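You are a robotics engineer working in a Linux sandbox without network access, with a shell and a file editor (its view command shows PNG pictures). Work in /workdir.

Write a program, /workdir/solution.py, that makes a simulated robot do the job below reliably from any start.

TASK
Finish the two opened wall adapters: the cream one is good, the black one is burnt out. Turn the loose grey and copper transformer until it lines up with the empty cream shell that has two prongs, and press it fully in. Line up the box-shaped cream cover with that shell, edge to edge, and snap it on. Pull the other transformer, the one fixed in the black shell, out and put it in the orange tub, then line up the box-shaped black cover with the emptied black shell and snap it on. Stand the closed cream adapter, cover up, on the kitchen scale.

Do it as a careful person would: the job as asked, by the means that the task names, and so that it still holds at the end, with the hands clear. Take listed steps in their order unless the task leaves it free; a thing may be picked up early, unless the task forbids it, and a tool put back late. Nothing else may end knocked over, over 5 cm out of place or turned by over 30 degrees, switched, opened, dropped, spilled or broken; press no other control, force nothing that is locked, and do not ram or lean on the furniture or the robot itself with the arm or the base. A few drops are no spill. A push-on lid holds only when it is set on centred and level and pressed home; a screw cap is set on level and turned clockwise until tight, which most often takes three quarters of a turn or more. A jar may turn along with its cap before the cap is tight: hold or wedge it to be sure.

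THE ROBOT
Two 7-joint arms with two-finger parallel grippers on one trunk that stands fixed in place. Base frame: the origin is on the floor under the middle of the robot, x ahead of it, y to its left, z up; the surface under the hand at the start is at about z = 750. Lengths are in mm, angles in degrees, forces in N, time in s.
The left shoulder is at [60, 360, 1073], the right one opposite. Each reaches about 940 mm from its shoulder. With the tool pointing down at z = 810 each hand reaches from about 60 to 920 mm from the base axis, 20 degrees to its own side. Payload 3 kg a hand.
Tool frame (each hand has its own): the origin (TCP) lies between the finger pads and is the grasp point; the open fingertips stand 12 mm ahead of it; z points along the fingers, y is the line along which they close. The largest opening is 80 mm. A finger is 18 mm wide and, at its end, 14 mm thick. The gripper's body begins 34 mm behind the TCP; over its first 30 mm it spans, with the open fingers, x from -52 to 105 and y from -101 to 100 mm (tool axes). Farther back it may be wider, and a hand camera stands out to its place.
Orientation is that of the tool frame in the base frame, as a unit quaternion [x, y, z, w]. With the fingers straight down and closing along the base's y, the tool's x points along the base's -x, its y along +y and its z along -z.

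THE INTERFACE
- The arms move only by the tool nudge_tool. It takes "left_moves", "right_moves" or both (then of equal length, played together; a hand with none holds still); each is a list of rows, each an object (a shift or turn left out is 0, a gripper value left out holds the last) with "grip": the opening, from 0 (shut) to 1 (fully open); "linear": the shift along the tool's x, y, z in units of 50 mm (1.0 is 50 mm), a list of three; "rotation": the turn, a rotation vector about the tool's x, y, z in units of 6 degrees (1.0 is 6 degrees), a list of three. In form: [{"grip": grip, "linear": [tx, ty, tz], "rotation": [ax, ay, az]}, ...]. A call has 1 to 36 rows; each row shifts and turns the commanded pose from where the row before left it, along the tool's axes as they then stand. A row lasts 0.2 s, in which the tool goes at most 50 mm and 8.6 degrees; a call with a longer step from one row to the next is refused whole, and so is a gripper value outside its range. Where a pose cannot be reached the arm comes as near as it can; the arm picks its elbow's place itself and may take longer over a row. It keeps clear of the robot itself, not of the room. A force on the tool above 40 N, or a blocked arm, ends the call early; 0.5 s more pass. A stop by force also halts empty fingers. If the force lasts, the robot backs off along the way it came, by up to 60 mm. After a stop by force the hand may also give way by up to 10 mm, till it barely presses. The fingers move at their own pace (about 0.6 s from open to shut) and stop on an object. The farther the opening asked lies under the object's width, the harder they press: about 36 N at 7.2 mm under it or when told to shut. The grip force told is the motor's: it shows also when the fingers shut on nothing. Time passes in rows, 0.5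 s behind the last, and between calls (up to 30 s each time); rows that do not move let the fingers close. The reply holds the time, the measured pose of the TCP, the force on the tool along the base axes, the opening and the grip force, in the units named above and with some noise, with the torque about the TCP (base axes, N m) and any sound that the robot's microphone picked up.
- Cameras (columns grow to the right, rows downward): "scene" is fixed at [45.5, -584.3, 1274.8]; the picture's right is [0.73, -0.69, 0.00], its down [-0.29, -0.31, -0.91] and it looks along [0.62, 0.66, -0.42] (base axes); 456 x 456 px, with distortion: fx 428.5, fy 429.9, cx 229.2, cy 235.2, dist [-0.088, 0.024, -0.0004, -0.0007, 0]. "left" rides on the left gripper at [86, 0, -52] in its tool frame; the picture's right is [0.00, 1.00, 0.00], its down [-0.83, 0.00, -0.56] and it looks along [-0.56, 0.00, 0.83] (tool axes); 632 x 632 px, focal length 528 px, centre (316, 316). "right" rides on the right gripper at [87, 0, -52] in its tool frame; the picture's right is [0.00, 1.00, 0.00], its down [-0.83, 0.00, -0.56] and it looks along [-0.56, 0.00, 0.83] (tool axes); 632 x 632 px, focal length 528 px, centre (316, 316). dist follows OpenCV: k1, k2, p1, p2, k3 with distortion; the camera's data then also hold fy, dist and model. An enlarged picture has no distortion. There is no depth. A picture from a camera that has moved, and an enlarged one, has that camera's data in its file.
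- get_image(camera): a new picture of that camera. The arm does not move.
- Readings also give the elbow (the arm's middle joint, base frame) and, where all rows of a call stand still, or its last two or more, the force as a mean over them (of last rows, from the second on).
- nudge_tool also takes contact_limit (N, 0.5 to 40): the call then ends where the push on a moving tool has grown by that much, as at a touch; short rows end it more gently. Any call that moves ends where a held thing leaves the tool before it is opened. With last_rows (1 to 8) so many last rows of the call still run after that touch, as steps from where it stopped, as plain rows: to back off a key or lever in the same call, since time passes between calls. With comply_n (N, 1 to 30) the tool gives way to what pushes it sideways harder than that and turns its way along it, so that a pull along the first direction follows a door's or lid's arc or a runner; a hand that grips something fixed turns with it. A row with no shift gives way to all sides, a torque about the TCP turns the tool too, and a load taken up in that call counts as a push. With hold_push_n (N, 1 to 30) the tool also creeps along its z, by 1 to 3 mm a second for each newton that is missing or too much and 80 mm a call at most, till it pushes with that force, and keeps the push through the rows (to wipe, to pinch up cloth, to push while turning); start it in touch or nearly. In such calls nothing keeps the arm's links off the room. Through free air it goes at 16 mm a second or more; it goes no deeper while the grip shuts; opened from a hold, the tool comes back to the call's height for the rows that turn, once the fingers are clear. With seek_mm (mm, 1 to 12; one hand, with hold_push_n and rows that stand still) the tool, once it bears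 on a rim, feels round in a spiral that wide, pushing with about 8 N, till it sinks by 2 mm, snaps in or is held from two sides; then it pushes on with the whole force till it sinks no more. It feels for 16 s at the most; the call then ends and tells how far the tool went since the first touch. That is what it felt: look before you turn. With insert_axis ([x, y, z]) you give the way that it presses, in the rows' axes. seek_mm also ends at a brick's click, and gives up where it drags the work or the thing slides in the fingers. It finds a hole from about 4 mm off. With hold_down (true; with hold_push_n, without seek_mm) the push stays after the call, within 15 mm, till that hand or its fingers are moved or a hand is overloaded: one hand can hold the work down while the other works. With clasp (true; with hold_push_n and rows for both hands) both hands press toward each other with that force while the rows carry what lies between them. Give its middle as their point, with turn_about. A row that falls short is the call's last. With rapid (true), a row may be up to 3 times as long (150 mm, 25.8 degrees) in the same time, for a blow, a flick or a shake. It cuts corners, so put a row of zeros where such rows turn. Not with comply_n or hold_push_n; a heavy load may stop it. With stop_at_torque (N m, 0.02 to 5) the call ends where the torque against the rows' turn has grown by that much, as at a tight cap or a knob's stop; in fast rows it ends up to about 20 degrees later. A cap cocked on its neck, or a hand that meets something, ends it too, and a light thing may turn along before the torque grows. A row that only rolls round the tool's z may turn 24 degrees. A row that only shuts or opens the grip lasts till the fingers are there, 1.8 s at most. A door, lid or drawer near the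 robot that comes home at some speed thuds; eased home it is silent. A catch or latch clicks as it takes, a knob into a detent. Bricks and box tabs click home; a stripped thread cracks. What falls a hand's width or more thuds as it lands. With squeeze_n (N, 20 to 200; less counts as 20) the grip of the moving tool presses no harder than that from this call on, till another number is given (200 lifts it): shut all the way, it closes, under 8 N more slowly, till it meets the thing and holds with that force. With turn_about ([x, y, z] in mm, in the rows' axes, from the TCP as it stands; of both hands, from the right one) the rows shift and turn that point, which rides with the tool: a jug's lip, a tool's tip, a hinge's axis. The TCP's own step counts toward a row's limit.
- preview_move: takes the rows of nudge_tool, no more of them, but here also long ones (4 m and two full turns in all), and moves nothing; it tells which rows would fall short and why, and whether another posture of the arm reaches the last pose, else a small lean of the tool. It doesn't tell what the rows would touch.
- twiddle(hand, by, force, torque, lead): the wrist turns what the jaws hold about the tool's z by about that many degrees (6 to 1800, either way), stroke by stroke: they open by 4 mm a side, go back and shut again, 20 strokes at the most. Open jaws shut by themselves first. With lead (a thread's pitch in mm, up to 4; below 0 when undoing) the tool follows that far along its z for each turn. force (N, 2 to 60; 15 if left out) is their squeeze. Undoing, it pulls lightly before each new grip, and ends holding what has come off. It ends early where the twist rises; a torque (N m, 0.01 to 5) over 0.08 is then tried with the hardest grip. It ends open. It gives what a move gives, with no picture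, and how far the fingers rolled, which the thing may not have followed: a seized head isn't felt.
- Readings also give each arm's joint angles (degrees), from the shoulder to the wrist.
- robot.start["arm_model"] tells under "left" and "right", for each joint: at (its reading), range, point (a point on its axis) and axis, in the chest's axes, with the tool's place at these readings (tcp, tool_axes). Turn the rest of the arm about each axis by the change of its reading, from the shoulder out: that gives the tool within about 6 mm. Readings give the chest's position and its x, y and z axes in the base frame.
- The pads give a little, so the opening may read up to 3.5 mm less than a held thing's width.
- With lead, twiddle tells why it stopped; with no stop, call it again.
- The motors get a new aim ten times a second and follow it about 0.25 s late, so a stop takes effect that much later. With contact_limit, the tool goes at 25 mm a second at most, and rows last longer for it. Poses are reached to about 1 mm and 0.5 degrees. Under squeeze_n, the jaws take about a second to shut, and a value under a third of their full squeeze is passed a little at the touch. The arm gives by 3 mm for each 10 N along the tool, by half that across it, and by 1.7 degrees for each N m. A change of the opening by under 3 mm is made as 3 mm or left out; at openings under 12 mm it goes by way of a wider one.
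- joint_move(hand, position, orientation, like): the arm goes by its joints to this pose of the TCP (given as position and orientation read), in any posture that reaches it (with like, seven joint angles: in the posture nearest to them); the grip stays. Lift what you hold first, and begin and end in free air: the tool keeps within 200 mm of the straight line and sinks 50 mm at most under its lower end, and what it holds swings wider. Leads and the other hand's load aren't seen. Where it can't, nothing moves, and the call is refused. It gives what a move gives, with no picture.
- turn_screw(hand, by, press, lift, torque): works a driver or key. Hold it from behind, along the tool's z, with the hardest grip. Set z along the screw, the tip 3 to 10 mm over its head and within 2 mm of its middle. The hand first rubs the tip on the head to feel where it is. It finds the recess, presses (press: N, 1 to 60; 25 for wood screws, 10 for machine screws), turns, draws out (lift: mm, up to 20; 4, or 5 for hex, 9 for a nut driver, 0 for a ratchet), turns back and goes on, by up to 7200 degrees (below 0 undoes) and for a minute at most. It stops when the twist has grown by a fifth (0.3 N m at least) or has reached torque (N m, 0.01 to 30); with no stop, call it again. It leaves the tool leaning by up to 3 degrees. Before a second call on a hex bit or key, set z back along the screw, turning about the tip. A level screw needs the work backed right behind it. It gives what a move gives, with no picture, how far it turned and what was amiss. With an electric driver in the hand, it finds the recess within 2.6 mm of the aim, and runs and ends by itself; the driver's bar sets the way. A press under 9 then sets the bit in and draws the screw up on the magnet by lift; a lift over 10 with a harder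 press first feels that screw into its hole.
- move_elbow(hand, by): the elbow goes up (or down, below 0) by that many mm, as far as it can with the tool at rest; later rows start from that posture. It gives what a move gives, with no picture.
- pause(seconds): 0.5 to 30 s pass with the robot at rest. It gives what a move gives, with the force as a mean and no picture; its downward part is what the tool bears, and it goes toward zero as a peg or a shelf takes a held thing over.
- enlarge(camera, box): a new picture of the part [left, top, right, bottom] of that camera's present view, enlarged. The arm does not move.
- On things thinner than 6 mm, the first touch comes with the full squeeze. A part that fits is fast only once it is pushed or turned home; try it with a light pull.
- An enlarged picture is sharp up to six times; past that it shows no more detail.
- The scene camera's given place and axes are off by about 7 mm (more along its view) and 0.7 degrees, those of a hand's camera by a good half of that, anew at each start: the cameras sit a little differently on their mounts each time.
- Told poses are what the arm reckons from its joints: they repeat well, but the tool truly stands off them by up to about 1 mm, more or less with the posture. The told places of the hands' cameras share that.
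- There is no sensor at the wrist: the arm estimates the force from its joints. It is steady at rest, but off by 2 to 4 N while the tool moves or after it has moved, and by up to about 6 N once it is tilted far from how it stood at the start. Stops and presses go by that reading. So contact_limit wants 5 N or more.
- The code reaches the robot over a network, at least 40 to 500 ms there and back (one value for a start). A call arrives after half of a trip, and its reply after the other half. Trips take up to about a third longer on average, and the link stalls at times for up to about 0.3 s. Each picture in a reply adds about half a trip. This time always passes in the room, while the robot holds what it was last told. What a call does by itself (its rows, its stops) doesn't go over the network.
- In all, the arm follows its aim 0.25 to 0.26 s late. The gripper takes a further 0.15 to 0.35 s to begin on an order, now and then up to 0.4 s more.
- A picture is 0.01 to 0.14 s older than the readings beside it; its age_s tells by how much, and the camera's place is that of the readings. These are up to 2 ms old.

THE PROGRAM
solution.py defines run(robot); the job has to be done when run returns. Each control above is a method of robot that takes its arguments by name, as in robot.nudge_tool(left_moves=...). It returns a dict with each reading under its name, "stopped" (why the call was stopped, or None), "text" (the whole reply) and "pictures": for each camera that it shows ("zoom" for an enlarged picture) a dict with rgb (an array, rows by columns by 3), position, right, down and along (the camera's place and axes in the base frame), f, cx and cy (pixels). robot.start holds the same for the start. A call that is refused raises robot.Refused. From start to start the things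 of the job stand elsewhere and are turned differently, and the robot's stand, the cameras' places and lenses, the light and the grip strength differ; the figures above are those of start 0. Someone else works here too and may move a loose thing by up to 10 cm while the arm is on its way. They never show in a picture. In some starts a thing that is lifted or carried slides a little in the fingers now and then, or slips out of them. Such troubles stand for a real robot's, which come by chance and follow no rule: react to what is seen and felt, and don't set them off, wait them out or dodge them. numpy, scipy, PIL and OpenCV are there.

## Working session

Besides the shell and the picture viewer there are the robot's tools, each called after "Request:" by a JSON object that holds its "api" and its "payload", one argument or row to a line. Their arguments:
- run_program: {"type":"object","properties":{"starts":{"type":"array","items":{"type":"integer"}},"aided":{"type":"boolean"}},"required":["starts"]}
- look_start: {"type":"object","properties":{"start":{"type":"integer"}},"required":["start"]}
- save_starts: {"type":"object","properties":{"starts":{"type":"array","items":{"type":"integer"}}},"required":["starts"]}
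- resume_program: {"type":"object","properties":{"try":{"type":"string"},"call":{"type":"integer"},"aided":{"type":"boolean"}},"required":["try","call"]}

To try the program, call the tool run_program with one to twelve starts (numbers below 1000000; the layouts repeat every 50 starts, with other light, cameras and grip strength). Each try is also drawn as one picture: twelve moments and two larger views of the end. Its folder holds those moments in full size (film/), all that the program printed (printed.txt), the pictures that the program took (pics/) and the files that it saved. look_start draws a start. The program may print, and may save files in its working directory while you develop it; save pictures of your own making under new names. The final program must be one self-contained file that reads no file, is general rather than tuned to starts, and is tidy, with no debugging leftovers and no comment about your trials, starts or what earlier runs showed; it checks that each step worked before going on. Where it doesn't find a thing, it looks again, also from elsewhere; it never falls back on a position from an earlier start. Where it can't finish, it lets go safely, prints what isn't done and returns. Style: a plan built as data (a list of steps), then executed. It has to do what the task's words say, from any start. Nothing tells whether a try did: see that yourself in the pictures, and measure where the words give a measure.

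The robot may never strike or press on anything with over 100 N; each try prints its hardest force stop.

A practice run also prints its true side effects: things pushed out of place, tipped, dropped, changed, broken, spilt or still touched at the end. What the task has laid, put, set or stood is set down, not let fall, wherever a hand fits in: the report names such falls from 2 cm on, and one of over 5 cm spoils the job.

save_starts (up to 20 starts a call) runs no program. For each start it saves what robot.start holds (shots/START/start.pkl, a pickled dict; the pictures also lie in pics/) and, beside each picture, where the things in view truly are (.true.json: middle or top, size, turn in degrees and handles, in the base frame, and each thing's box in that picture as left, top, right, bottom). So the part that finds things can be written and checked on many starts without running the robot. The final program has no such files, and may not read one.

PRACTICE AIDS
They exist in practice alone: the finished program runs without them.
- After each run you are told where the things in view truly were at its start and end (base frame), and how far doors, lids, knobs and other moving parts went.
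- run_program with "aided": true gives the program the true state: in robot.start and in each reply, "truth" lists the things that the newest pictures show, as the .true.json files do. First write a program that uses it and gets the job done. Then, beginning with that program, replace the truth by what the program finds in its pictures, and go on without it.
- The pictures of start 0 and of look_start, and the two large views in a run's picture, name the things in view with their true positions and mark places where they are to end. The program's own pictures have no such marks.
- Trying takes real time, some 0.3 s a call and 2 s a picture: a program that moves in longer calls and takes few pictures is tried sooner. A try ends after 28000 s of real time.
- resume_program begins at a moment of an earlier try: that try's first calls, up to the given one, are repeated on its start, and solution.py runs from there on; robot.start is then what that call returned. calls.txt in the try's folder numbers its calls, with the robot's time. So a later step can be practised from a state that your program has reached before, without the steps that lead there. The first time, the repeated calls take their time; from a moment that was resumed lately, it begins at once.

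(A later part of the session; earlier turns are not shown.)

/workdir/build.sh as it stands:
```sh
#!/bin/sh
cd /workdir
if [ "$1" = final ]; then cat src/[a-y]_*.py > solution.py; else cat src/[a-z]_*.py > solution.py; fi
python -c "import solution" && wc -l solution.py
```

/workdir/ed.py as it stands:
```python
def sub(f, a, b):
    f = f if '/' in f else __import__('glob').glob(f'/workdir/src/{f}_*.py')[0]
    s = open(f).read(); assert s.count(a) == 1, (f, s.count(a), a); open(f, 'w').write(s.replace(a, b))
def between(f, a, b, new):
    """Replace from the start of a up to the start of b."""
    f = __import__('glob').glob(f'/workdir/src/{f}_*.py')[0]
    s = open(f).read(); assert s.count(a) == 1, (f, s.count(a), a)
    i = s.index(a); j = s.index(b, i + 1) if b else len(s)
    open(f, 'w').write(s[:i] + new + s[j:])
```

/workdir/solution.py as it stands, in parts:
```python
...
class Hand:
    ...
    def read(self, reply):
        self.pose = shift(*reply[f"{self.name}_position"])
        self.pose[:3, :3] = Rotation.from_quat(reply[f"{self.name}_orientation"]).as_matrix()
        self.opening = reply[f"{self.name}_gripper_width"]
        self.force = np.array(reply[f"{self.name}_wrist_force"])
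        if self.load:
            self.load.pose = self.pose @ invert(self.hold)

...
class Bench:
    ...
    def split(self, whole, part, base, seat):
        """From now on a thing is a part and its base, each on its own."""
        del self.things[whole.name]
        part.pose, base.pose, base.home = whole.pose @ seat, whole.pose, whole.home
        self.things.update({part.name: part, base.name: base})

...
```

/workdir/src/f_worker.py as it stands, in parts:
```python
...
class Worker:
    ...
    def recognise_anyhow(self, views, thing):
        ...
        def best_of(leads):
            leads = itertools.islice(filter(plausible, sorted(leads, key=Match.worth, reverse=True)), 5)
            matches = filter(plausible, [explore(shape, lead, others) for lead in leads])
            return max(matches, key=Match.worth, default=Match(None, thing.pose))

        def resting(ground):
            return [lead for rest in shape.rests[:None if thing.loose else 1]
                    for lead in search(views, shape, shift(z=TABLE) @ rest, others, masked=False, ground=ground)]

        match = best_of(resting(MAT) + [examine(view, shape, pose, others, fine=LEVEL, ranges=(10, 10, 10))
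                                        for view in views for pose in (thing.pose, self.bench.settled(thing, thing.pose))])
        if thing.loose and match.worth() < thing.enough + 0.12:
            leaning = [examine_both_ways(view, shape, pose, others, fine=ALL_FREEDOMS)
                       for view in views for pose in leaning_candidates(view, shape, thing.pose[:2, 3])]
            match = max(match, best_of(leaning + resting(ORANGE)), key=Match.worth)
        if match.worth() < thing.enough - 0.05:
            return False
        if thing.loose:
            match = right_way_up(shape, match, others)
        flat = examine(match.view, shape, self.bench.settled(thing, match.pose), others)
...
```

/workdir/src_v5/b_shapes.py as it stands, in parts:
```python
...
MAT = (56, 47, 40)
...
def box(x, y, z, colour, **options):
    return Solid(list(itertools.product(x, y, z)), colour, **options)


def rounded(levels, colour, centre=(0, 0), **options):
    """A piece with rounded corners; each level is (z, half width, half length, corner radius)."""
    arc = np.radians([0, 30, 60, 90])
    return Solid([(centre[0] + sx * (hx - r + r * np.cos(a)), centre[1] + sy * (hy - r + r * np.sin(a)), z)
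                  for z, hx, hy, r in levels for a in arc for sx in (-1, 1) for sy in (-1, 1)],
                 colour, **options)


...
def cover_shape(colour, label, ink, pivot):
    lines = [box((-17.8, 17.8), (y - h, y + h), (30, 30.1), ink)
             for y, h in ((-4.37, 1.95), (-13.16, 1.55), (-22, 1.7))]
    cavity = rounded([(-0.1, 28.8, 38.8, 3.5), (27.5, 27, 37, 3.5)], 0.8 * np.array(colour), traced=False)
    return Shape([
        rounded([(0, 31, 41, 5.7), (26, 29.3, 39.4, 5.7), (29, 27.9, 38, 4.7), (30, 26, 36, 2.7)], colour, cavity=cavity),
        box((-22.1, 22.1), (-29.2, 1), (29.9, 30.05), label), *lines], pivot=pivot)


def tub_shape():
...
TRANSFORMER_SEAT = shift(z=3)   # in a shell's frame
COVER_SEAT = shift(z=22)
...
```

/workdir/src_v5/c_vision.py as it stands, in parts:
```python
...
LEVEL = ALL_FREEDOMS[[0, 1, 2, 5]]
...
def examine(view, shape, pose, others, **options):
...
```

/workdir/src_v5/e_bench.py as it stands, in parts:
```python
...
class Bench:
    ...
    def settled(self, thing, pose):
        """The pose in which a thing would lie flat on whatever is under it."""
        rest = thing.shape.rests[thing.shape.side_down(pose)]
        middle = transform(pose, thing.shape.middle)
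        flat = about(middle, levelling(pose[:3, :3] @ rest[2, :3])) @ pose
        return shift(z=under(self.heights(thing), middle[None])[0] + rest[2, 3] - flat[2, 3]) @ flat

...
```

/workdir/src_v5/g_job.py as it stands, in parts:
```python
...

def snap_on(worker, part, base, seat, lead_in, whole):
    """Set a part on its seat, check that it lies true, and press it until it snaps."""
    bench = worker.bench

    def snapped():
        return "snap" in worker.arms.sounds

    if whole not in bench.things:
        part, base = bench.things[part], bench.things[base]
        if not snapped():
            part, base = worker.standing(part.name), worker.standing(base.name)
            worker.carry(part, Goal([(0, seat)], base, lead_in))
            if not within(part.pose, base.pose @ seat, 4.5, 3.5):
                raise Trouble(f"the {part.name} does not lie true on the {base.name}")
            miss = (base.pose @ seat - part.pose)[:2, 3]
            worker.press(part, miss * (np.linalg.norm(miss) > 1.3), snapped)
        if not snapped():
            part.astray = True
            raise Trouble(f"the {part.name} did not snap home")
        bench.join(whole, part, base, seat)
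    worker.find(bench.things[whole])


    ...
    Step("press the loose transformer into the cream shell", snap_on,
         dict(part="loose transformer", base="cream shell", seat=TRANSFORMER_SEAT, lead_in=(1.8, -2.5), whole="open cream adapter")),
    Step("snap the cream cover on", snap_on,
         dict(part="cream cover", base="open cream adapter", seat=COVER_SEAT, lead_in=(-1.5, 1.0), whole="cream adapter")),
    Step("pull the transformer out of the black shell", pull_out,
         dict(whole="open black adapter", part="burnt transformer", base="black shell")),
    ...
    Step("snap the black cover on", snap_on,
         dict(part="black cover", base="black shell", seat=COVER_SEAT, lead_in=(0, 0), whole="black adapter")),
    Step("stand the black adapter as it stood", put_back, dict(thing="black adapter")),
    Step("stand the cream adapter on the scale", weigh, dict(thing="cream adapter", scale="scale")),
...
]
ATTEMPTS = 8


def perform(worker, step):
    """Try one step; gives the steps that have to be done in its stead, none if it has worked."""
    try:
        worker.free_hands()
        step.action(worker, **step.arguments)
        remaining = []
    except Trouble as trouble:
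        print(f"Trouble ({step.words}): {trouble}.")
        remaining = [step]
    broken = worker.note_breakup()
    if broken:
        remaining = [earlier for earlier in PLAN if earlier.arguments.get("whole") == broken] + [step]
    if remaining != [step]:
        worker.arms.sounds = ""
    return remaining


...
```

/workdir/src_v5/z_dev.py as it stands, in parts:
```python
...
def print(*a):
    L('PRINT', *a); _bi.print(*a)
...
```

```bash
cd /workdir; ./build.sh final; awk 'length>120 {print FILENAME": "FNR": "length}' src/[a-g]*.py; python -m pyflakes solution.py 2>&1 | head; python - <<'E'
import ast,re,collections
s=open('/workdir/solution.py').read()
t=ast.parse(s)
names=collections.Counter(re.findall(r'[A-Za-z_]\w*',s))
for n in ast.walk(t):
    if isinstance(n,(ast.FunctionDef,ast.ClassDef)) and names[n.name]<2: print('unused def',n.name)
    if isinstance(n,ast.Name) and isinstance(n.ctx,ast.Store) and names[n.id]<2: print('unused name',n.id,n.lineno)
    if isinstance(n,ast.Attribute) and isinstance(n.ctx,ast.Store) and names[n.attr]<2: print('unused attr',n.attr,n.lineno)
    if isinstance(n,ast.alias) and names[n.asname or n.name.split('.')[0]]<2: print('unused import',n.name)
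for f in ast.walk(t):
    if isinstance(f,ast.FunctionDef):
        used={n.id for n in ast.walk(f) if isinstance(n,ast.Name) and isinstance(n.ctx,ast.Load)}
        for a in f.args.args:
            if a.arg not in used and a.arg!='self': print('unused arg',f.name,a.arg)
        for n in ast.walk(f):
            if isinstance(n,ast.Name) and isinstance(n.ctx,ast.Store) and n.id not in used and n.id!='_': print('unused local',f.name,n.id)
E
grep -n "print(\|open(\|import \|truth\|start " solution.py
```

```text
1792 solution.py
src/b_shapes.py: 143: 122
src/f_worker.py: 116: 123
src/g_job.py: 227: 133
src/g_job.py: 229: 123
python3.13: No module named pyflakes
unused def run
7:import functools
8:import itertools
9:from collections import Counter
10:from dataclasses import dataclass, field
12:import cv2
13:import numpy as np
14:from scipy.optimize import least_squares, linear_sum_assignment
15:from scipy.spatial import ConvexHull
16:from scipy.spatial.transform import Rotation
121:        reach = -(normals @ start + self.planes[:, 3]) / slope
629:        start = match
1760:        print(f"Trouble ({step.words}): {trouble}.")
1780:            print(f"Trouble (let go): {trouble}.")
1790:        print("Not done: " + "; ".join(step.words for step in pending) + ".")
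1792:        print("All steps are done.")
```

```bash
cd /workdir; python - <<'E'
from ed import *
sub('b','''        rounded([(0, 31, 41, 5.7), (26, 29.3, 39.4, 5.7), (29, 27.9, 38, 4.7), (30, 26, 36, 2.7)], colour, cavity=cavity),
        box((-22.1, 22.1), (-29.2, 1), (29.9, 30.05), label), *lines], pivot=pivot)
''','''        rounded([(0, 31, 41, 5.7), (26, 29.3, 39.4, 5.7), (29, 27.9, 38, 4.7), (30, 26, 36, 2.7)],
                colour, cavity=cavity),
        box((-22.1, 22.1), (-29.2, 1), (29.9, 30.05), label), *lines], pivot=pivot)
''')
sub('f','''        match = best_of(resting(MAT) + [examine(view, shape, pose, others, fine=LEVEL, ranges=(10, 10, 10))
                                        for view in views for pose in (thing.pose, self.bench.settled(thing, thing.pose))])
''','''        unmoved = [examine(view, shape, pose, others, fine=LEVEL, ranges=(10, 10, 10))
                   for view in views for pose in (thing.pose, self.bench.settled(thing, thing.pose))]
        match = best_of(resting(MAT) + unmoved)
''')
sub('g','''         dict(part="loose transformer", base="cream shell", seat=TRANSFORMER_SEAT, lead_in=(1.8, -2.5), whole="open cream adapter")),
''','''         dict(part="loose transformer", base="cream shell", whole="open cream adapter",
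              seat=TRANSFORMER_SEAT, lead_in=(1.8, -2.5))),
''')
sub('g','''         dict(part="cream cover", base="open cream adapter", seat=COVER_SEAT, lead_in=(-1.5, 1.0), whole="cream adapter")),
''','''         dict(part="cream cover", base="open cream adapter", whole="cream adapter",
              seat=COVER_SEAT, lead_in=(-1.5, 1.0))),
''')
sub('g','''         dict(part="black cover", base="black shell", seat=COVER_SEAT, lead_in=(0, 0), whole="black adapter")),
''','''         dict(part="black cover", base="black shell", whole="black adapter", seat=COVER_SEAT, lead_in=(0, 0))),
''')
sub('g','def snap_on(worker, part, base, seat, lead_in, whole):','def snap_on(worker, part, base, whole, seat, lead_in):')
sub('g','''ATTEMPTS = 8
''','''ATTEMPTS = 8
MISHAPS = (Trouble, ValueError, cv2.error)   # the last two arise where a picture gives a fit nothing to go by
''')
sub('g','''    except Trouble as trouble:
        print(f"Trouble ({step.words}): {trouble}.")''','''    except MISHAPS as trouble:
        print(f"Trouble ({step.words}): {trouble}.")''')
sub('g','''        except Trouble as trouble:
            print(f"Trouble (let go): {trouble}.")''','''        except MISHAPS as trouble:
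            print(f"Trouble (let go): {trouble}.")''')
E
awk 'length>120 {print FILENAME": "FNR": "length}' src/[a-g]*.py; for f in src/[a-g]*.py; do tail -c 60 $f | od -c | tail -3 | head -2 | cut -c9- | tr -d ' ' | tr '\n' ' '; echo; done; ./build.sh; ls runs | sed 's/_start/ /' | awk '$1>="022"{print $2}' | sort -n | uniq -c | awk '{printf "%s:%s ",$2,$1}'
```

```text
yaw)@turn(y=18 0+tilt)\n\n\n 
turndepth,colo ur,owner\n\n\n 
fits(values))[tr ust>0])\n\n\n 
ply)\nret urnreply\n\n\n 
>8andoutside [i]<70]\n\n\n 
se\nself. find(thing)\n 
rint("Allsteps aredone.")\n 
1883 solution.py
1:4 2:4 3:1 4:1 5:1 6:6 7:5 8:1 9:2 10:6 11:1 12:6 13:1 14:1 15:1 16:7 17:1 18:1 19:1 20:4 21:1 22:1 23:1 24:1 25:1 26:6 27:1 28:1 29:2 30:1 31:7 32:1 33:12 34:1 35:2 36:6 37:1 38:1 39:5 50:1 51:1 52:1 53:1 55:1 
```

```bash
cd /workdir; grep -n -B3 -A2 "^# ------" solution.py | cut -c1-60 | sed -n '1,70p'
```

```text
22-    """An action did not work out; it may be tried again.
23-
24-
25:# -------------------------------------------------------
26-
27-def shift(x=0.0, y=0.0, z=0.0):
--
89-    return turn(z=yaw) @ turn(y=180 + tilt)
90-
91-
92:# -------------------------------------------------------
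93-
94-MAT = (56, 47, 40)
--
306-    return depth, colour, owner
307-
308-
309:# ------------------------------------------------------
310-
311-# A freedom of a pose is a shift and a turn in the base'
--
696-    return twist(values[:6]), stepped(pose, ON_TABLE, va
697-
698-
699:# ------------------------------------------------------
700-
701-UPPER_ARM, FOREARM, WRIST, FLANGE = 327.0, 393.0, 88.0, 
--
844-        return reply
845-
846-
847:# ------------------------------------------------------
848-
849-@dataclass(eq=False)
--
1055-        return [(costs[i], points[i]) for i in costs.ar
1056-
1057-
1058:# -----------------------------------------------------
1059-
1060-HOVER = 65.0   # the hand looks at a thing from this fa
--
1511-        hand.move(shift(z=HOVER) @ hand.pose)
1512-        thing.pose = shift(*way) @ thing.pose
1513-        self.find(thing)
1514:# -----------------------------------------------------
1515-
1516-def identify(views, names, others):
```

Request:
{"api": "run_program", "payload": {
  "starts": [103,104,105,108,111,113,114,115,117,118,119,121]
}}

```text
start 103: the program ran to its end; ended at 535 s after 320 calls; force stops 1, the hardest at 40 N; side effects: none; picture: runs/040_start103/film.png
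truly, at the start (base frame, mm): adapter transformer middle [438.0, -121.0, 769.0], turned -154.0 degrees; cream adapter shell top [692.0, -280.0, 753.0], turned 3.0 degrees; wall adapter middle [684.0, -274.0, 761.0], turned 3.0 degrees; adapter transformer middle [558.0, 73.0, 772.0], turned -90.0 degrees; copper tub middle [780.0, 310.0, 782.0], turned -88.0 degrees; wall adapter middle [557.0, 78.0, 761.0], turned -90.0 degrees; kitchen scale pan top [788.0, 100.0, 768.0], turned -90.0 degrees; adapter cover middle [570.0, -320.0, 765.0], turned -90.0 degrees; adapter cover middle [550.0, 220.0, 765.0], turned -90.0 degrees; bundled power cord middle [718.0, -102.0, 763.0], turned -90.0 degrees; kitchen scale tare button middle [684.0, 45.0, 769.0], slid to -0.0 (shut 0.0, open 2.0); kitchen scale middle [770.0, 100.0, 759.0], turned -90.0 degrees; gold cable connector middle [823.0, -322.0, 756.0], turned -167.0 degrees
truly, at the end (base frame, mm): cream adapter shell top [788.0, 100.0, 771.0], turned -45.0 degrees; wall adapter middle [787.0, 110.0, 779.0], turned -45.0 degrees; adapter transformer middle [756.0, 318.0, 773.0], turned 2.0 degrees; copper tub middle [780.0, 310.0, 782.0], turned -88.0 degrees; wall adapter middle [557.0, 79.0, 761.0], turned -90.0 degrees; kitchen scale pan top [788.0, 100.0, 768.0], turned -90.0 degrees
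truly, parts that move: kitchen scale tare button slides from 0 (shut) to 2 (open) mm: -0 at the start, -0 to -0 on the way, -0 at the end
Trouble (press the loose transformer into the cream shell): the loose transformer slipped out of the fingers.
Trouble (press the loose transformer into the cream shell): the loose transformer slipped out of the fingers.
All steps are done.
calls 320 pics 67 robot s 534.8 real s 854

start 104: the program ran to its end; ended at 465 s after 286 calls; force stops 1, the hardest at 41 N; side effects: none; picture: runs/040_start104/film.png
truly, at the start (base frame, mm): adapter transformer middle [567.0, -130.0, 769.0], turned -101.0 degrees; cream adapter shell top [429.0, -200.0, 753.0], turned -98.0 degrees; wall adapter middle [436.0, -193.0, 761.0], turned -98.0 degrees; adapter transformer middle [558.0, 73.0, 772.0], turned -90.0 degrees; copper tub middle [728.0, 298.0, 782.0], turned -94.0 degrees; wall adapter middle [557.0, 78.0, 761.0], turned -90.0 degrees; kitchen scale pan top [788.0, 100.0, 768.0], turned -90.0 degrees; adapter cover middle [570.0, -320.0, 765.0], turned -90.0 degrees; adapter cover middle [550.0, 220.0, 765.0], turned -90.0 degrees; kitchen scale tare button middle [684.0, 45.0, 769.0], slid to -0.0 (shut 0.0, open 2.0); bundled power cord middle [718.0, -102.0, 763.0], turned -90.0 degrees; gold cable connector middle [823.0, -322.0, 756.0], turned -167.0 degrees; kitchen scale middle [770.0, 100.0, 759.0], turned -90.0 degrees; antenna cable end middle [860.0, -305.0, 761.0]; small copper coil middle [771.0, 324.0, 760.0], turned -96.0 degrees; antenna lead middle [907.0, -296.0, 774.0]
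truly, at the end (base frame, mm): cream adapter shell top [788.0, 100.0, 771.0], turned -60.0 degrees; wall adapter middle [789.0, 110.0, 779.0], turned -60.0 degrees; adapter transformer middle [703.0, 307.0, 773.0], turned -4.0 degrees; copper tub middle [728.0, 298.0, 782.0], turned -94.0 degrees; wall adapter middle [556.0, 78.0, 761.0], turned -90.0 degrees; kitchen scale pan top [788.0, 100.0, 768.0], turned -90.0 degrees
truly, parts that move: kitchen scale tare button slides from 0 (shut) to 2 (open) mm: -0 at the start, -0 to -0 on the way, -0 at the end
Trouble (press the loose transformer into the cream shell): the fingers did not get hold of the loose transformer.
All steps are done.
calls 286 pics 60 robot s 464.6 real s 744

start 105: the program ran to its end; ended at 437 s after 288 calls; force stops 0; side effects: none; picture: runs/040_start105/film.png
truly, at the start (base frame, mm): adapter transformer middle [737.0, -241.0, 769.0], turned -165.0 degrees; cream adapter shell top [524.0, -165.0, 753.0], turned 55.0 degrees; wall adapter middle [514.0, -168.0, 761.0], turned 55.0 degrees; adapter transformer middle [608.0, 123.0, 772.0], turned -90.0 degrees; copper tub middle [830.0, 360.0, 782.0], turned -88.0 degrees; wall adapter middle [607.0, 128.0, 761.0], turned -90.0 degrees; kitchen scale pan top [838.0, 150.0, 768.0], turned -90.0 degrees; adapter cover middle [600.0, 270.0, 765.0], turned -90.0 degrees; adapter cover middle [620.0, -270.0, 765.0], turned -90.0 degrees; kitchen scale tare button middle [734.0, 95.0, 769.0], slid to -0.0 (shut 0.0, open 2.0); kitchen scale middle [820.0, 150.0, 759.0], turned -90.0 degrees; bundled power cord middle [768.0, -53.0, 763.0], turned -90.0 degrees
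truly, at the end (base frame, mm): cream adapter shell top [838.0, 151.0, 771.0], turned 60.0 degrees; wall adapter middle [828.0, 147.0, 779.0], turned 60.0 degrees; adapter transformer middle [805.0, 367.0, 773.0], turned 2.0 degrees; copper tub middle [830.0, 360.0, 782.0], turned -88.0 degrees; wall adapter middle [608.0, 127.0, 761.0], turned -92.0 degrees; kitchen scale pan top [838.0, 150.0, 768.0], turned -90.0 degrees
truly, parts that move: kitchen scale tare button slides from 0 (shut) to 2 (open) mm: -0 at the start, -0 to -0 on the way, -0 at the end
Trouble (snap the cream cover on): the open cream adapter is not to be seen.
Trouble (snap the cream cover on): the cream cover does not come to rest at the right height.
All steps are done.
calls 288 pics 63 robot s 437.4 real s 748

start 108: the program ran to its end; ended at 520 s after 299 calls; force stops 0; side effects: none; picture: runs/040_start108/film.png
truly, at the start (base frame, mm): adapter transformer middle [467.0, -93.0, 769.0], turned 66.0 degrees; cream adapter shell top [639.0, -335.0, 753.0], turned 180.0 degrees; wall adapter middle [647.0, -342.0, 761.0], turned 180.0 degrees; adapter transformer middle [458.0, 23.0, 772.0], turned -90.0 degrees; copper tub middle [680.0, 260.0, 782.0], turned -88.0 degrees; wall adapter middle [457.0, 28.0, 761.0], turned -90.0 degrees; kitchen scale pan top [688.0, 50.0, 768.0], turned -90.0 degrees; adapter cover middle [470.0, -370.0, 765.0], turned -90.0 degrees; bundled power cord middle [618.0, -152.0, 763.0], turned -90.0 degrees; kitchen scale middle [670.0, 50.0, 759.0], turned -90.0 degrees; small copper coil middle [720.0, 290.0, 760.0], turned -90.0 degrees; gold cable connector middle [723.0, -372.0, 756.0], turned -167.0 degrees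; antenna cable end middle [760.0, -355.0, 761.0]; kitchen scale tare button middle [584.0, -5.0, 769.0], slid to -0.0 (shut 0.0, open 2.0); cord strain relief middle [769.0, -97.0, 818.0], turned -81.0 degrees; adapter cover middle [450.0, 170.0, 765.0], turned -90.0 degrees
truly, at the end (base frame, mm): cream adapter shell top [687.0, 48.0, 771.0], turned -150.0 degrees; wall adapter middle [697.0, 47.0, 779.0], turned -150.0 degrees; adapter transformer middle [655.0, 265.0, 773.0], turned 2.0 degrees; copper tub middle [680.0, 260.0, 782.0], turned -88.0 degrees; wall adapter middle [456.0, 29.0, 761.0], turned -89.0 degrees; kitchen scale pan top [688.0, 50.0, 768.0], turned -90.0 degrees; boards tub middle [684.0, 450.0, 782.0], turned -92.0 degrees; wire tub middle [688.0, 640.0, 782.0], turned -89.0 degrees; small circuit board middle [720.0, 450.0, 761.0], turned -78.0 degrees; gold cable connector middle [723.0, -372.0, 756.0], turned -167.0 degrees
truly, parts that move: kitchen scale tare button slides from 0 (shut) to 2 (open) mm: -0 at the start, -0 to -0 on the way, -0 at the end
Trouble (press the loose transformer into the cream shell): the loose transformer slipped out of the fingers.
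Trouble (snap the cream cover on): the cream cover slipped out of the fingers.
All steps are done.
calls 299 pics 66 robot s 520.0 real s 821

start 111: the program ran to its end; ended at 494 s after 302 calls; force stops 0; side effects: none; picture: runs/040_start111/film.png
truly, at the start (base frame, mm): adapter transformer middle [468.0, -84.0, 769.0], turned -136.0 degrees; cream adapter shell top [631.0, -226.0, 753.0], turned -55.0 degrees; wall adapter middle [632.0, -216.0, 761.0], turned -55.0 degrees; adapter transformer middle [608.0, 23.0, 772.0], turned -90.0 degrees; copper tub middle [830.0, 260.0, 782.0], turned -88.0 degrees; wall adapter middle [607.0, 28.0, 761.0], turned -90.0 degrees; kitchen scale pan top [838.0, 50.0, 768.0], turned -90.0 degrees; adapter cover middle [600.0, 170.0, 765.0], turned -90.0 degrees; adapter cover middle [620.0, -370.0, 765.0], turned -90.0 degrees; small copper coil middle [870.0, 290.0, 760.0], turned -90.0 degrees; kitchen scale tare button middle [734.0, -5.0, 769.0], slid to -0.0 (shut 0.0, open 2.0); boards tub middle [834.0, 450.0, 782.0], turned -92.0 degrees; kitchen scale middle [820.0, 50.0, 759.0], turned -90.0 degrees
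truly, at the end (base frame, mm): cream adapter shell top [838.0, 50.0, 771.0], turned 60.0 degrees; wall adapter middle [828.0, 46.0, 779.0], turned 60.0 degrees; adapter transformer middle [806.0, 265.0, 773.0], turned 2.0 degrees; copper tub middle [830.0, 260.0, 782.0], turned -88.0 degrees; wall adapter middle [606.0, 27.0, 761.0], turned -90.0 degrees; kitchen scale pan top [838.0, 50.0, 768.0], turned -90.0 degrees
truly, parts that move: kitchen scale tare button slides from 0 (shut) to 2 (open) mm: -0 at the start, -0 to -0 on the way, -0 at the end
Trouble (press the loose transformer into the cream shell): the fingers did not get hold of the loose transformer.
All steps are done.
calls 302 pics 63 robot s 493.7 real s 771

start 113: the program ran to its end; ended at 456 s after 285 calls; force stops 1, the hardest at 40 N; side effects: none; picture: runs/040_start113/film.png
truly, at the start (base frame, mm): adapter transformer middle [470.0, -178.0, 769.0], turned 90.0 degrees; cream adapter shell top [712.0, -256.0, 753.0], turned 38.0 degrees; wall adapter middle [702.0, -256.0, 761.0], turned 38.0 degrees; adapter transformer middle [558.0, 123.0, 772.0], turned -90.0 degrees; copper tub middle [780.0, 360.0, 782.0], turned -88.0 degrees; wall adapter middle [557.0, 128.0, 761.0], turned -90.0 degrees; kitchen scale pan top [788.0, 150.0, 768.0], turned -90.0 degrees; adapter cover middle [570.0, -270.0, 765.0], turned -90.0 degrees; adapter cover middle [550.0, 270.0, 765.0], turned -90.0 degrees; kitchen scale tare button middle [684.0, 95.0, 769.0], slid to -0.0 (shut 0.0, open 2.0); kitchen scale middle [770.0, 150.0, 759.0], turned -90.0 degrees; small copper coil middle [820.0, 390.0, 760.0], turned -90.0 degrees; bundled power cord middle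 [718.0, -52.0, 763.0], turned -90.0 degrees; gold cable connector middle [823.0, -272.0, 756.0], turned -167.0 degrees; antenna cable end middle [860.0, -255.0, 761.0]
truly, at the end (base frame, mm): cream adapter shell top [789.0, 150.0, 771.0], turned 90.0 degrees; wall adapter middle [783.0, 142.0, 779.0], turned 90.0 degrees; adapter transformer middle [756.0, 366.0, 773.0], turned 2.0 degrees; copper tub middle [780.0, 360.0, 782.0], turned -88.0 degrees; wall adapter middle [557.0, 128.0, 761.0], turned -91.0 degrees
truly, parts that move: kitchen scale tare button slides from 0 (shut) to 2 (open) mm: -0 at the start, -0 to -0 on the way, -0 at the end
All steps are done.
calls 285 pics 59 robot s 456.3 real s 719

start 114: the program ran to its end; ended at 469 s after 284 calls; force stops 0; side effects: none; picture: runs/040_start114/film.png
truly, at the start (base frame, mm): adapter transformer middle [451.0, 5.0, 769.0], turned -154.0 degrees; cream adapter shell top [567.0, -21.0, 753.0], turned 174.0 degrees; wall adapter middle [574.0, -28.0, 761.0], turned 174.0 degrees; adapter transformer middle [558.0, 123.0, 772.0], turned -90.0 degrees; copper tub middle [780.0, 360.0, 782.0], turned -88.0 degrees; wall adapter middle [557.0, 128.0, 761.0], turned -90.0 degrees; kitchen scale pan top [788.0, 150.0, 768.0], turned -90.0 degrees; adapter cover middle [570.0, -270.0, 765.0], turned -90.0 degrees; bundled power cord middle [718.0, -52.0, 763.0], turned -90.0 degrees; adapter cover middle [550.0, 270.0, 765.0], turned -90.0 degrees; kitchen scale tare button middle [684.0, 95.0, 769.0], slid to -0.0 (shut 0.0, open 2.0); small copper coil middle [820.0, 390.0, 760.0], turned -90.0 degrees; gold cable connector middle [823.0, -272.0, 756.0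], turned -167.0 degrees; boards tub middle [784.0, 550.0, 782.0], turned -92.0 degrees; power lead middle [814.0, -1.0, 767.0]; antenna cable end middle [860.0, -255.0, 761.0]
truly, at the end (base frame, mm): cream adapter shell top [788.0, 151.0, 771.0], turned -164.0 degrees; wall adapter middle [797.0, 147.0, 779.0], turned -164.0 degrees; adapter transformer middle [756.0, 366.0, 773.0], turned 2.0 degrees; copper tub middle [780.0, 360.0, 782.0], turned -88.0 degrees; wall adapter middle [557.0, 128.0, 761.0], turned -90.0 degrees; kitchen scale pan top [788.0, 150.0, 768.0], turned -90.0 degrees
truly, parts that move: kitchen scale tare button slides from 0 (shut) to 2 (open) mm: -0 at the start, -0 to -0 on the way, -0 at the end
Trouble (stand the cream adapter on the scale): the cream adapter slipped out of the fingers.
All steps are done.
calls 284 pics 61 robot s 468.6 real s 734

start 115: the program ran to its end; ended at 593 s after 312 calls; force stops 1, the hardest at 40 N; side effects: none; picture: runs/040_start115/film.png
truly, at the start (base frame, mm): adapter transformer middle [642.0, -276.0, 769.0], turned -119.0 degrees; cream adapter shell top [480.0, -350.0, 753.0], turned 174.0 degrees; wall adapter middle [487.0, -357.0, 761.0], turned 174.0 degrees; adapter transformer middle [608.0, 23.0, 772.0], turned -90.0 degrees; copper tub middle [830.0, 260.0, 782.0], turned -88.0 degrees; wall adapter middle [607.0, 28.0, 761.0], turned -90.0 degrees; kitchen scale pan top [838.0, 50.0, 768.0], turned -90.0 degrees; adapter cover middle [620.0, -370.0, 765.0], turned -90.0 degrees; adapter cover middle [600.0, 170.0, 765.0], turned -90.0 degrees; bundled power cord middle [768.0, -153.0, 763.0], turned -90.0 degrees; kitchen scale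 tare button middle [734.0, -5.0, 769.0], slid to -0.0 (shut 0.0, open 2.0); gold cable connector middle [873.0, -372.0, 756.0], turned -167.0 degrees
truly, at the end (base frame, mm): cream adapter shell top [840.0, 49.0, 771.0], turned -118.0 degrees; wall adapter middle [850.0, 53.0, 779.0], turned -118.0 degrees; adapter transformer middle [815.0, 261.0, 773.0], turned -89.0 degrees; copper tub middle [830.0, 260.0, 782.0], turned -88.0 degrees; wall adapter middle [607.0, 27.0, 761.0], turned -90.0 degrees; kitchen scale pan top [838.0, 50.0, 768.0], turned -90.0 degrees
truly, parts that move: kitchen scale tare button slides from 0 (shut) to 2 (open) mm: -0 at the start, -0 to -0 on the way, -0 at the end
Trouble (press the loose transformer into the cream shell): the fingers did not get hold of the loose transformer.
Trouble (snap the cream cover on): the cream cover slipped out of the fingers.
Trouble (put that transformer in the orange tub): the burnt transformer slipped out of the fingers.
All steps are done.
calls 312 pics 69 robot s 592.6 real s 918

start 117: the program ran to its end; ended at 448 s after 265 calls; force stops 0; side effects: none; picture: runs/040_start117/film.png
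truly, at the start (base frame, mm): adapter transformer middle [667.0, -64.0, 769.0], turned -4.0 degrees; cream adapter shell top [478.0, -113.0, 753.0], turned 50.0 degrees; wall adapter middle [468.0, -115.0, 761.0], turned 50.0 degrees; adapter transformer middle [608.0, 23.0, 772.0], turned -90.0 degrees; copper tub middle [830.0, 260.0, 782.0], turned -88.0 degrees; wall adapter middle [607.0, 28.0, 761.0], turned -90.0 degrees; kitchen scale pan top [838.0, 50.0, 768.0], turned -90.0 degrees; adapter cover middle [600.0, 170.0, 765.0], turned -90.0 degrees; adapter cover middle [620.0, -370.0, 765.0], turned -90.0 degrees; bundled power cord middle [768.0, -152.0, 763.0], turned -90.0 degrees; kitchen scale tare button middle [734.0, -5.0, 769.0], slid to -0.0 (shut 0.0, open 2.0)
truly, at the end (base frame, mm): cream adapter shell top [839.0, 50.0, 771.0], turned 75.0 degrees; wall adapter middle [831.0, 44.0, 779.0], turned 75.0 degrees; adapter transformer middle [805.0, 266.0, 773.0], turned 2.0 degrees; copper tub middle [830.0, 260.0, 782.0], turned -88.0 degrees; wall adapter middle [607.0, 29.0, 761.0], turned -90.0 degrees; kitchen scale pan top [838.0, 50.0, 768.0], turned -90.0 degrees
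truly, parts that move: kitchen scale tare button slides from 0 (shut) to 2 (open) mm: -0 at the start, -0 to -0 on the way, -0 at the end
All steps are done.
calls 265 pics 56 robot s 447.9 real s 699

start 118: the program ran to its end; ended at 440 s after 286 calls; force stops 0; side effects: none; picture: runs/040_start118/film.png
truly, at the start (base frame, mm): adapter transformer middle [592.0, -17.0, 769.0], turned -98.0 degrees; cream adapter shell top [531.0, -373.0, 753.0], turned 148.0 degrees; wall adapter middle [534.0, -383.0, 761.0], turned 148.0 degrees; adapter transformer middle [608.0, 123.0, 772.0], turned -90.0 degrees; copper tub middle [830.0, 360.0, 782.0], turned -88.0 degrees; wall adapter middle [607.0, 128.0, 761.0], turned -90.0 degrees; kitchen scale pan top [838.0, 150.0, 768.0], turned -90.0 degrees; adapter cover middle [600.0, 270.0, 765.0], turned -90.0 degrees; adapter cover middle [620.0, -270.0, 765.0], turned -90.0 degrees; kitchen scale tare button middle [734.0, 95.0, 769.0], slid to -0.0 (shut 0.0, open 2.0); kitchen scale middle [820.0, 150.0, 759.0], turned -90.0 degrees; small copper coil middle [870.0, 390.0, 760.0], turned -90.0 degrees; power lead middle [864.0, -1.0, 767.0]; cord strain relief middle [919.0, 3.0, 818.0], turned -81.0 degrees; bundled power cord middle [768.0, -52.0, 763.0], turned -90.0 degrees; boards tub middle [834.0, 550.0, 782.0], turned -92.0 degrees
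truly, at the end (base frame, mm): cream adapter shell top [839.0, 149.0, 771.0], turned -120.0 degrees; wall adapter middle [848.0, 153.0, 779.0], turned -120.0 degrees; adapter transformer middle [805.0, 364.0, 773.0], turned 2.0 degrees; copper tub middle [830.0, 360.0, 782.0], turned -88.0 degrees; wall adapter middle [606.0, 128.0, 761.0], turned -89.0 degrees; kitchen scale pan top [838.0, 150.0, 768.0], turned -90.0 degrees
truly, parts that move: kitchen scale tare button slides from 0 (shut) to 2 (open) mm: -0 at the start, -0 to -0 on the way, -0 at the end
All steps are done.
calls 286 pics 59 robot s 439.8 real s 690

start 119: the program ran to its end; ended at 587 s after 284 calls; force stops 0; side effects: none; picture: runs/040_start119/film.png
truly, at the start (base frame, mm): adapter transformer middle [429.0, 65.0, 769.0], turned -74.0 degrees; cream adapter shell top [696.0, -342.0, 753.0], turned -40.0 degrees; wall adapter middle [694.0, -332.0, 761.0], turned -40.0 degrees; adapter transformer middle [558.0, 73.0, 772.0], turned -90.0 degrees; copper tub middle [780.0, 310.0, 782.0], turned -88.0 degrees; wall adapter middle [557.0, 78.0, 761.0], turned -90.0 degrees; kitchen scale pan top [788.0, 100.0, 768.0], turned -90.0 degrees; adapter cover middle [570.0, -320.0, 765.0], turned -90.0 degrees; adapter cover middle [550.0, 220.0, 765.0], turned -90.0 degrees; kitchen scale tare button middle [684.0, 45.0, 769.0], slid to -0.0 (shut 0.0, open 2.0); bundled power cord middle [718.0, -102.0, 763.0], turned -90.0 degrees; kitchen scale middle [770.0, 100.0, 759.0], turned -90.0 degrees; gold cable connector middle [823.0, -322.0, 756.0], turned -167.0 degrees
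truly, at the end (base frame, mm): cream adapter shell top [786.0, 101.0, 771.0], turned -45.0 degrees; wall adapter middle [785.0, 111.0, 779.0], turned -45.0 degrees; adapter transformer middle [755.0, 316.0, 773.0], turned 2.0 degrees; copper tub middle [780.0, 310.0, 782.0], turned -88.0 degrees; wall adapter middle [557.0, 78.0, 761.0], turned -90.0 degrees; kitchen scale pan top [788.0, 100.0, 768.0], turned -90.0 degrees
truly, parts that move: kitchen scale tare button slides from 0 (shut) to 2 (open) mm: -0 at the start, -0 to -0 on the way, -0 at the end
Trouble (press the loose transformer into the cream shell): the fingers did not get hold of the loose transformer.
All steps are done.
calls 284 pics 60 robot s 587.1 real s 849

start 121: the program ran to its end; ended at 423 s after 257 calls; force stops 0; side effects: none; picture: runs/040_start121/film.png
truly, at the start (base frame, mm): adapter transformer middle [580.0, -91.0, 769.0], turned 40.0 degrees; cream adapter shell top [451.0, -233.0, 753.0], turned 17.0 degrees; wall adapter middle [441.0, -229.0, 761.0], turned 17.0 degrees; adapter transformer middle [558.0, 73.0, 772.0], turned -90.0 degrees; copper tub middle [780.0, 310.0, 782.0], turned -88.0 degrees; wall adapter middle [557.0, 78.0, 761.0], turned -90.0 degrees; kitchen scale pan top [788.0, 100.0, 768.0], turned -90.0 degrees; adapter cover middle [570.0, -320.0, 765.0], turned -90.0 degrees; adapter cover middle [550.0, 220.0, 765.0], turned -90.0 degrees; bundled power cord middle [718.0, -102.0, 763.0], turned -90.0 degrees; kitchen scale tare button middle [684.0, 45.0, 769.0], slid to -0.0 (shut 0.0, open 2.0); kitchen scale middle [770.0, 100.0, 759.0], turned -90.0 degrees; gold cable connector middle [823.0, -322.0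, 756.0], turned -167.0 degrees; antenna cable end middle [860.0, -305.0, 761.0]; small copper coil middle [820.0, 340.0, 760.0], turned -90.0 degrees
truly, at the end (base frame, mm): cream adapter shell top [788.0, 100.0, 771.0], turned 61.0 degrees; wall adapter middle [778.0, 96.0, 779.0], turned 61.0 degrees; adapter transformer middle [755.0, 316.0, 773.0], turned 1.0 degrees; copper tub middle [780.0, 310.0, 782.0], turned -88.0 degrees; wall adapter middle [557.0, 79.0, 761.0], turned -90.0 degrees; kitchen scale pan top [788.0, 100.0, 768.0], turned -90.0 degrees
truly, parts that move: kitchen scale tare button slides from 0 (shut) to 2 (open) mm: -0 at the start, -0 to -0 on the way, -0 at the end
All steps are done.
calls 257 pics 56 robot s 423.4 real s 685
```

```bash
cd /workdir; for s in 104 111 115 119; do echo == $s; grep -B9 -A9 "did not get hold" runs/040_start$s/log.txt | grep -v "  look" | cut -c1-215 | sed 's/the commanded pose.*//' | head -17; done
```

```text
== 104
[48]     r 27  (560.5 -131.6 852.9 y-10.8 l0.4) F [-1.4, -2.3, -0.2] w 79.9 j7 35.9 
[49]     r 1  (559.5 -132.0 852.9 y-10.8 l0.4) F [-2.1, -1.9, -1.1] w 58.0 j7 35.8 
[50]   REC v023 loose transformer True (559.5 -131.0 750.0 y-100.7 l0.0) moved 1.1 0.1  0.88/0.9 0.71/0.9 0.1s
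[51]     r 1  (559.6 -130.7 825.5 y-10.8 l0.3) F [-1.3, 0.1, 1.0] w 58.0 j7 35.7 
[52]     r 1 8 (559.3 -130.8 788.3 y-10.8 l0.5) F [-1.0, -1.1, 0.2] w 58.0 j7 35.5 
[53]     r 1  (559.4 -130.9 788.3 y-10.8 l0.5) F [-1.5, -1.1, 0.6] w 0.0 j7 35.6 
[54]     r 1  (559.4 -130.9 788.3 y-10.8 l0.5) F [-1.3, -0.9, 0.7] w 58.3 j7 35.6 
[55]     r 4  (559.5 -131.3 852.5 y-10.8 l0.5) F [-1.2, -0.5, -0.3] w 58.3 j7 35.5 
[55] PRINT Trouble (press the loose transformer into the cream shell): the fingers did not get hold of the loose transformer.
[55] STEP press the loose transformer into the cream shell t 121.4 cpu 47
[56]     r 1  (559.5 -131.0 852.7 y-10.8 l0.5) F [-1.5, -0.3, -0.3] w 79.9 j7 35.5 
[57]     r 5  (581.3 -134.4 1041.6 y-5.2 l29.5) F [-0.6, -1.4, 0.2] w 79.9 j7 22.9 
[59]     r 15  (562.9 -108.7 1041.9 y84.5 l30.2) F [0.1, -1.5, -0.7] w 79.9 j7 -41.6 
[60]   REC v024 cream shell True (430.1 -199.8 750.0 y-97.6 l0.0) moved 0.6 0.2  0.82/0.9 0.72/0.9 0.2s
[60]   ANY [24, 25] loose transformer True (628.8 -65.3 750.0 y-91.2 l0.0) side 0 lean 0 propped False  0.93/0.0 0.85/0.9 0.85/0.9 0.85/0.1 0.84/0.9 flat ['0.84/0.9'] 18.5s
[61]     r 6  (631.4 -28.2 851.8 y87.1 l30.1) F [-1.7, -2.7, 0.5] w 79.9 j7 -35.9 
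== 111
[48]     r 31  (464.5 -80.4 854.9 y-45.9 l0.3) F [0.1, -0.3, 1.2] w 80.1 j7 82.8 
[49]     r 1  (464.3 -80.3 855.0 y-45.6 l0.2) F [0.7, 0.7, 1.4] w 58.0 j7 82.7 
[50]   REC v023 loose transformer True (460.1 -81.6 750.0 y-135.5 l0.0) moved 3.5 0.1  0.90/0.9 0.71/0.9 0.2s
[51]     r 1  (459.7 -81.6 824.4 y-45.6 l0.2) F [1.7, -0.4, 1.0] w 58.0 j7 83.1 
[52]     r 1 8 (460.9 -82.3 788.1 y-45.2 l0.2) F [1.1, 1.2, 2.2] w 58.0 j7 83.4 
[53]     r 1  (460.6 -82.1 788.3 y-45.2 l0.2) F [0.6, 0.9, 1.9] w 0.0 j7 83.4 
[54]     r 1  (460.6 -82.1 788.3 y-45.2 l0.2) F [0.6, 0.9, 1.9] w 58.3 j7 83.4 
[55]     r 4  (460.8 -81.7 853.5 y-45.3 l0.3) F [1.6, -0.2, 0.6] w 58.3 j7 81.7 
[55] PRINT Trouble (press the loose transformer into the cream shell): the fingers did not get hold of the loose transformer.
[55] STEP press the loose transformer into the cream shell t 122.3 cpu 47
[56]     r 1  (460.7 -81.6 853.5 y-45.3 l0.3) F [1.6, -0.3, 0.7] w 80.1 j7 81.7 
[57]     r 9  (483.6 -79.0 1040.7 y4.7 l30.0) F [0.8, -1.3, 1.2] w 80.1 j7 22.5 
[59]     r 15  (458.1 -57.3 1040.5 y95.0 l30.2) F [1.2, 1.3, 0.6] w 80.1 j7 -39.9 
[60]   ANY [24, 25] loose transformer True (488.8 3.2 750.0 y-130.2 l0.0) side 0 lean 0 propped False  0.88/0.9 0.88/0.9 0.87/0.9 0.86/0.9 0.85/0.9 flat ['0.88/0.9'] 26.1s
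[61]     r 15  (398.0 -480.3 1050.7 y-0.3 l0.0) F [0.7, -0.8, 1.0] w 80.1 j7 -12.4 
[62]     l 14  (514.4 -18.9 850.2 y-39.7 l30.2) F [-0.4, -2.1, -1.2] w 80.1 j7 20.4 
== 115
[48]     r 4  (632.2 -275.1 853.7 y150.7 l0.3) F [-0.7, 0.5, 0.2] w 80.0 j7 -132.2 
[49]     r 1  (632.4 -275.4 853.6 y150.8 l0.3) F [-0.6, 0.9, 0.4] w 58.0 j7 -132.3 
[50]   REC v023 loose transformer True (633.1 -275.6 750.0 y-119.0 l0.0) moved 1.2 0.1  0.86/0.9 0.73/0.9 0.2s
[51]     r 1  (632.7 -275.6 825.5 y150.8 l0.3) F [-0.3, -0.9, 1.4] w 58.0 j7 -130.9 
[52]     r 1 8 (633.4 -275.8 788.3 y150.9 l0.4) F [-0.6, -0.8, 0.9] w 58.0 j7 -128.6 
[53]     r 1  (633.4 -276.0 787.9 y150.9 l0.4) F [-0.4, -0.9, 1.3] w 0.0 j7 -128.6 
[54]     r 1  (633.4 -276.0 787.9 y150.9 l0.4) F [-0.3, -0.9, 1.2] w 58.0 j7 -128.6 
[55]     r 4  (633.5 -276.4 852.9 y150.9 l0.6) F [0.5, -0.4, 0.4] w 58.0 j7 -131.6 
[55] PRINT Trouble (press the loose transformer into the cream shell): the fingers did not get hold of the loose transformer.
[55] STEP press the loose transformer into the cream shell t 123.6 cpu 48
[56]     r 1  (633.5 -276.3 852.8 y150.9 l0.6) F [0.4, -0.3, 0.6] w 80.0 j7 -131.6 
[57]     r 6  (618.3 -258.2 1041.8 y128.2 l29.7) F [-0.2, -0.2, -0.9] w 80.0 j7 -87.1 
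[59]     r 15  (650.7 -260.3 1040.6 y38.6 l30.0) F [-0.1, 0.2, 1.3] w 80.0 j7 -20.8 
[60]   REC v024 cream cover True (619.7 -371.3 750.0 y-90.1 l0.0) moved 1.3 0.0  0.99/1.0 0.68/1.0 0.3s
[60]   ANY [24, 25] loose transformer True (696.6 -308.4 750.0 y-119.5 l0.0) side 0 lean 0 propped False  0.87/0.9 0.86/0.9 0.85/0.9 0.84/0.9 0.84/0.9 flat ['0.86/0.9'] 35.9s
[61]     r 5  (712.2 -273.2 851.2 y65.0 l29.9) F [-0.5, -0.3, 1.3] w 80.0 j7 -37.3 
== 119
[48]     r 23  (424.8 60.3 853.9 y15.1 l0.2) F [0.5, -1.0, 1.2] w 79.9 j7 40.7 
[49]     r 1  (424.8 60.7 854.0 y15.2 l0.2) F [0.7, -0.4, 1.2] w 58.0 j7 40.5 
[50]   REC v023 loose transformer True (423.3 59.9 750.0 y-74.3 l0.0) moved 0.1 0.3  0.86/0.9 0.70/0.9 0.2s
[51]     r 1  (422.8 60.9 824.9 y15.7 l0.1) F [0.3, 0.6, 1.0] w 58.0 j7 41.4 
[52]     r 1 8 (423.2 58.4 788.6 y15.6 l0.4) F [1.4, 0.3, 1.4] w 58.0 j7 43.2 
[53]     r 1  (423.2 58.5 788.9 y15.7 l0.4) F [1.4, 0.5, 1.4] w 0.0 j7 43.2 
[54]     r 1  (423.2 58.5 788.9 y15.7 l0.4) F [1.3, 0.4, 1.4] w 58.2 j7 43.2 
[55]     r 4  (423.6 58.7 853.1 y15.6 l0.3) F [2.3, 0.2, 1.4] w 58.2 j7 40.5 
[55] PRINT Trouble (press the loose transformer into the cream shell): the fingers did not get hold of the loose transformer.
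[55] STEP press the loose transformer into the cream shell t 141.1 cpu 47
[56]     r 15  (400.6 -479.3 1050.7 y0.1 l0.2) F [0.5, 0.3, 0.9] w 58.2 j7 -11.1 
[57]     l 12  (430.5 38.0 1038.8 y-69.6 l30.1) F [0.6, -0.5, 0.0] w 79.9 j7 -11.4 
[59]     l 15  (401.1 52.4 1040.4 y-159.9 l29.9) F [2.4, -0.5, -0.2] w 79.9 j7 -102.2 
[60]   REC v024 open black adapter True (549.7 70.6 750.0 y-89.8 l0.0) moved 0.6 0.0  0.77/0.9 0.68/0.9 0.1s
[60]   ANY [24, 25] loose transformer True (413.2 -22.7 750.0 y-66.3 l0.0) side 0 lean 0 propped False  0.87/0.9 0.85/0.9 0.85/0.9 0.85/0.9 0.85/0.9 flat ['0.87/0.9'] 35.9s
[61]     r 1  (401.3 -479.5 1050.9 y0.1 l0.1) F [1.2, 0.4, 1.4] w 79.9 j7 -11.0 
```

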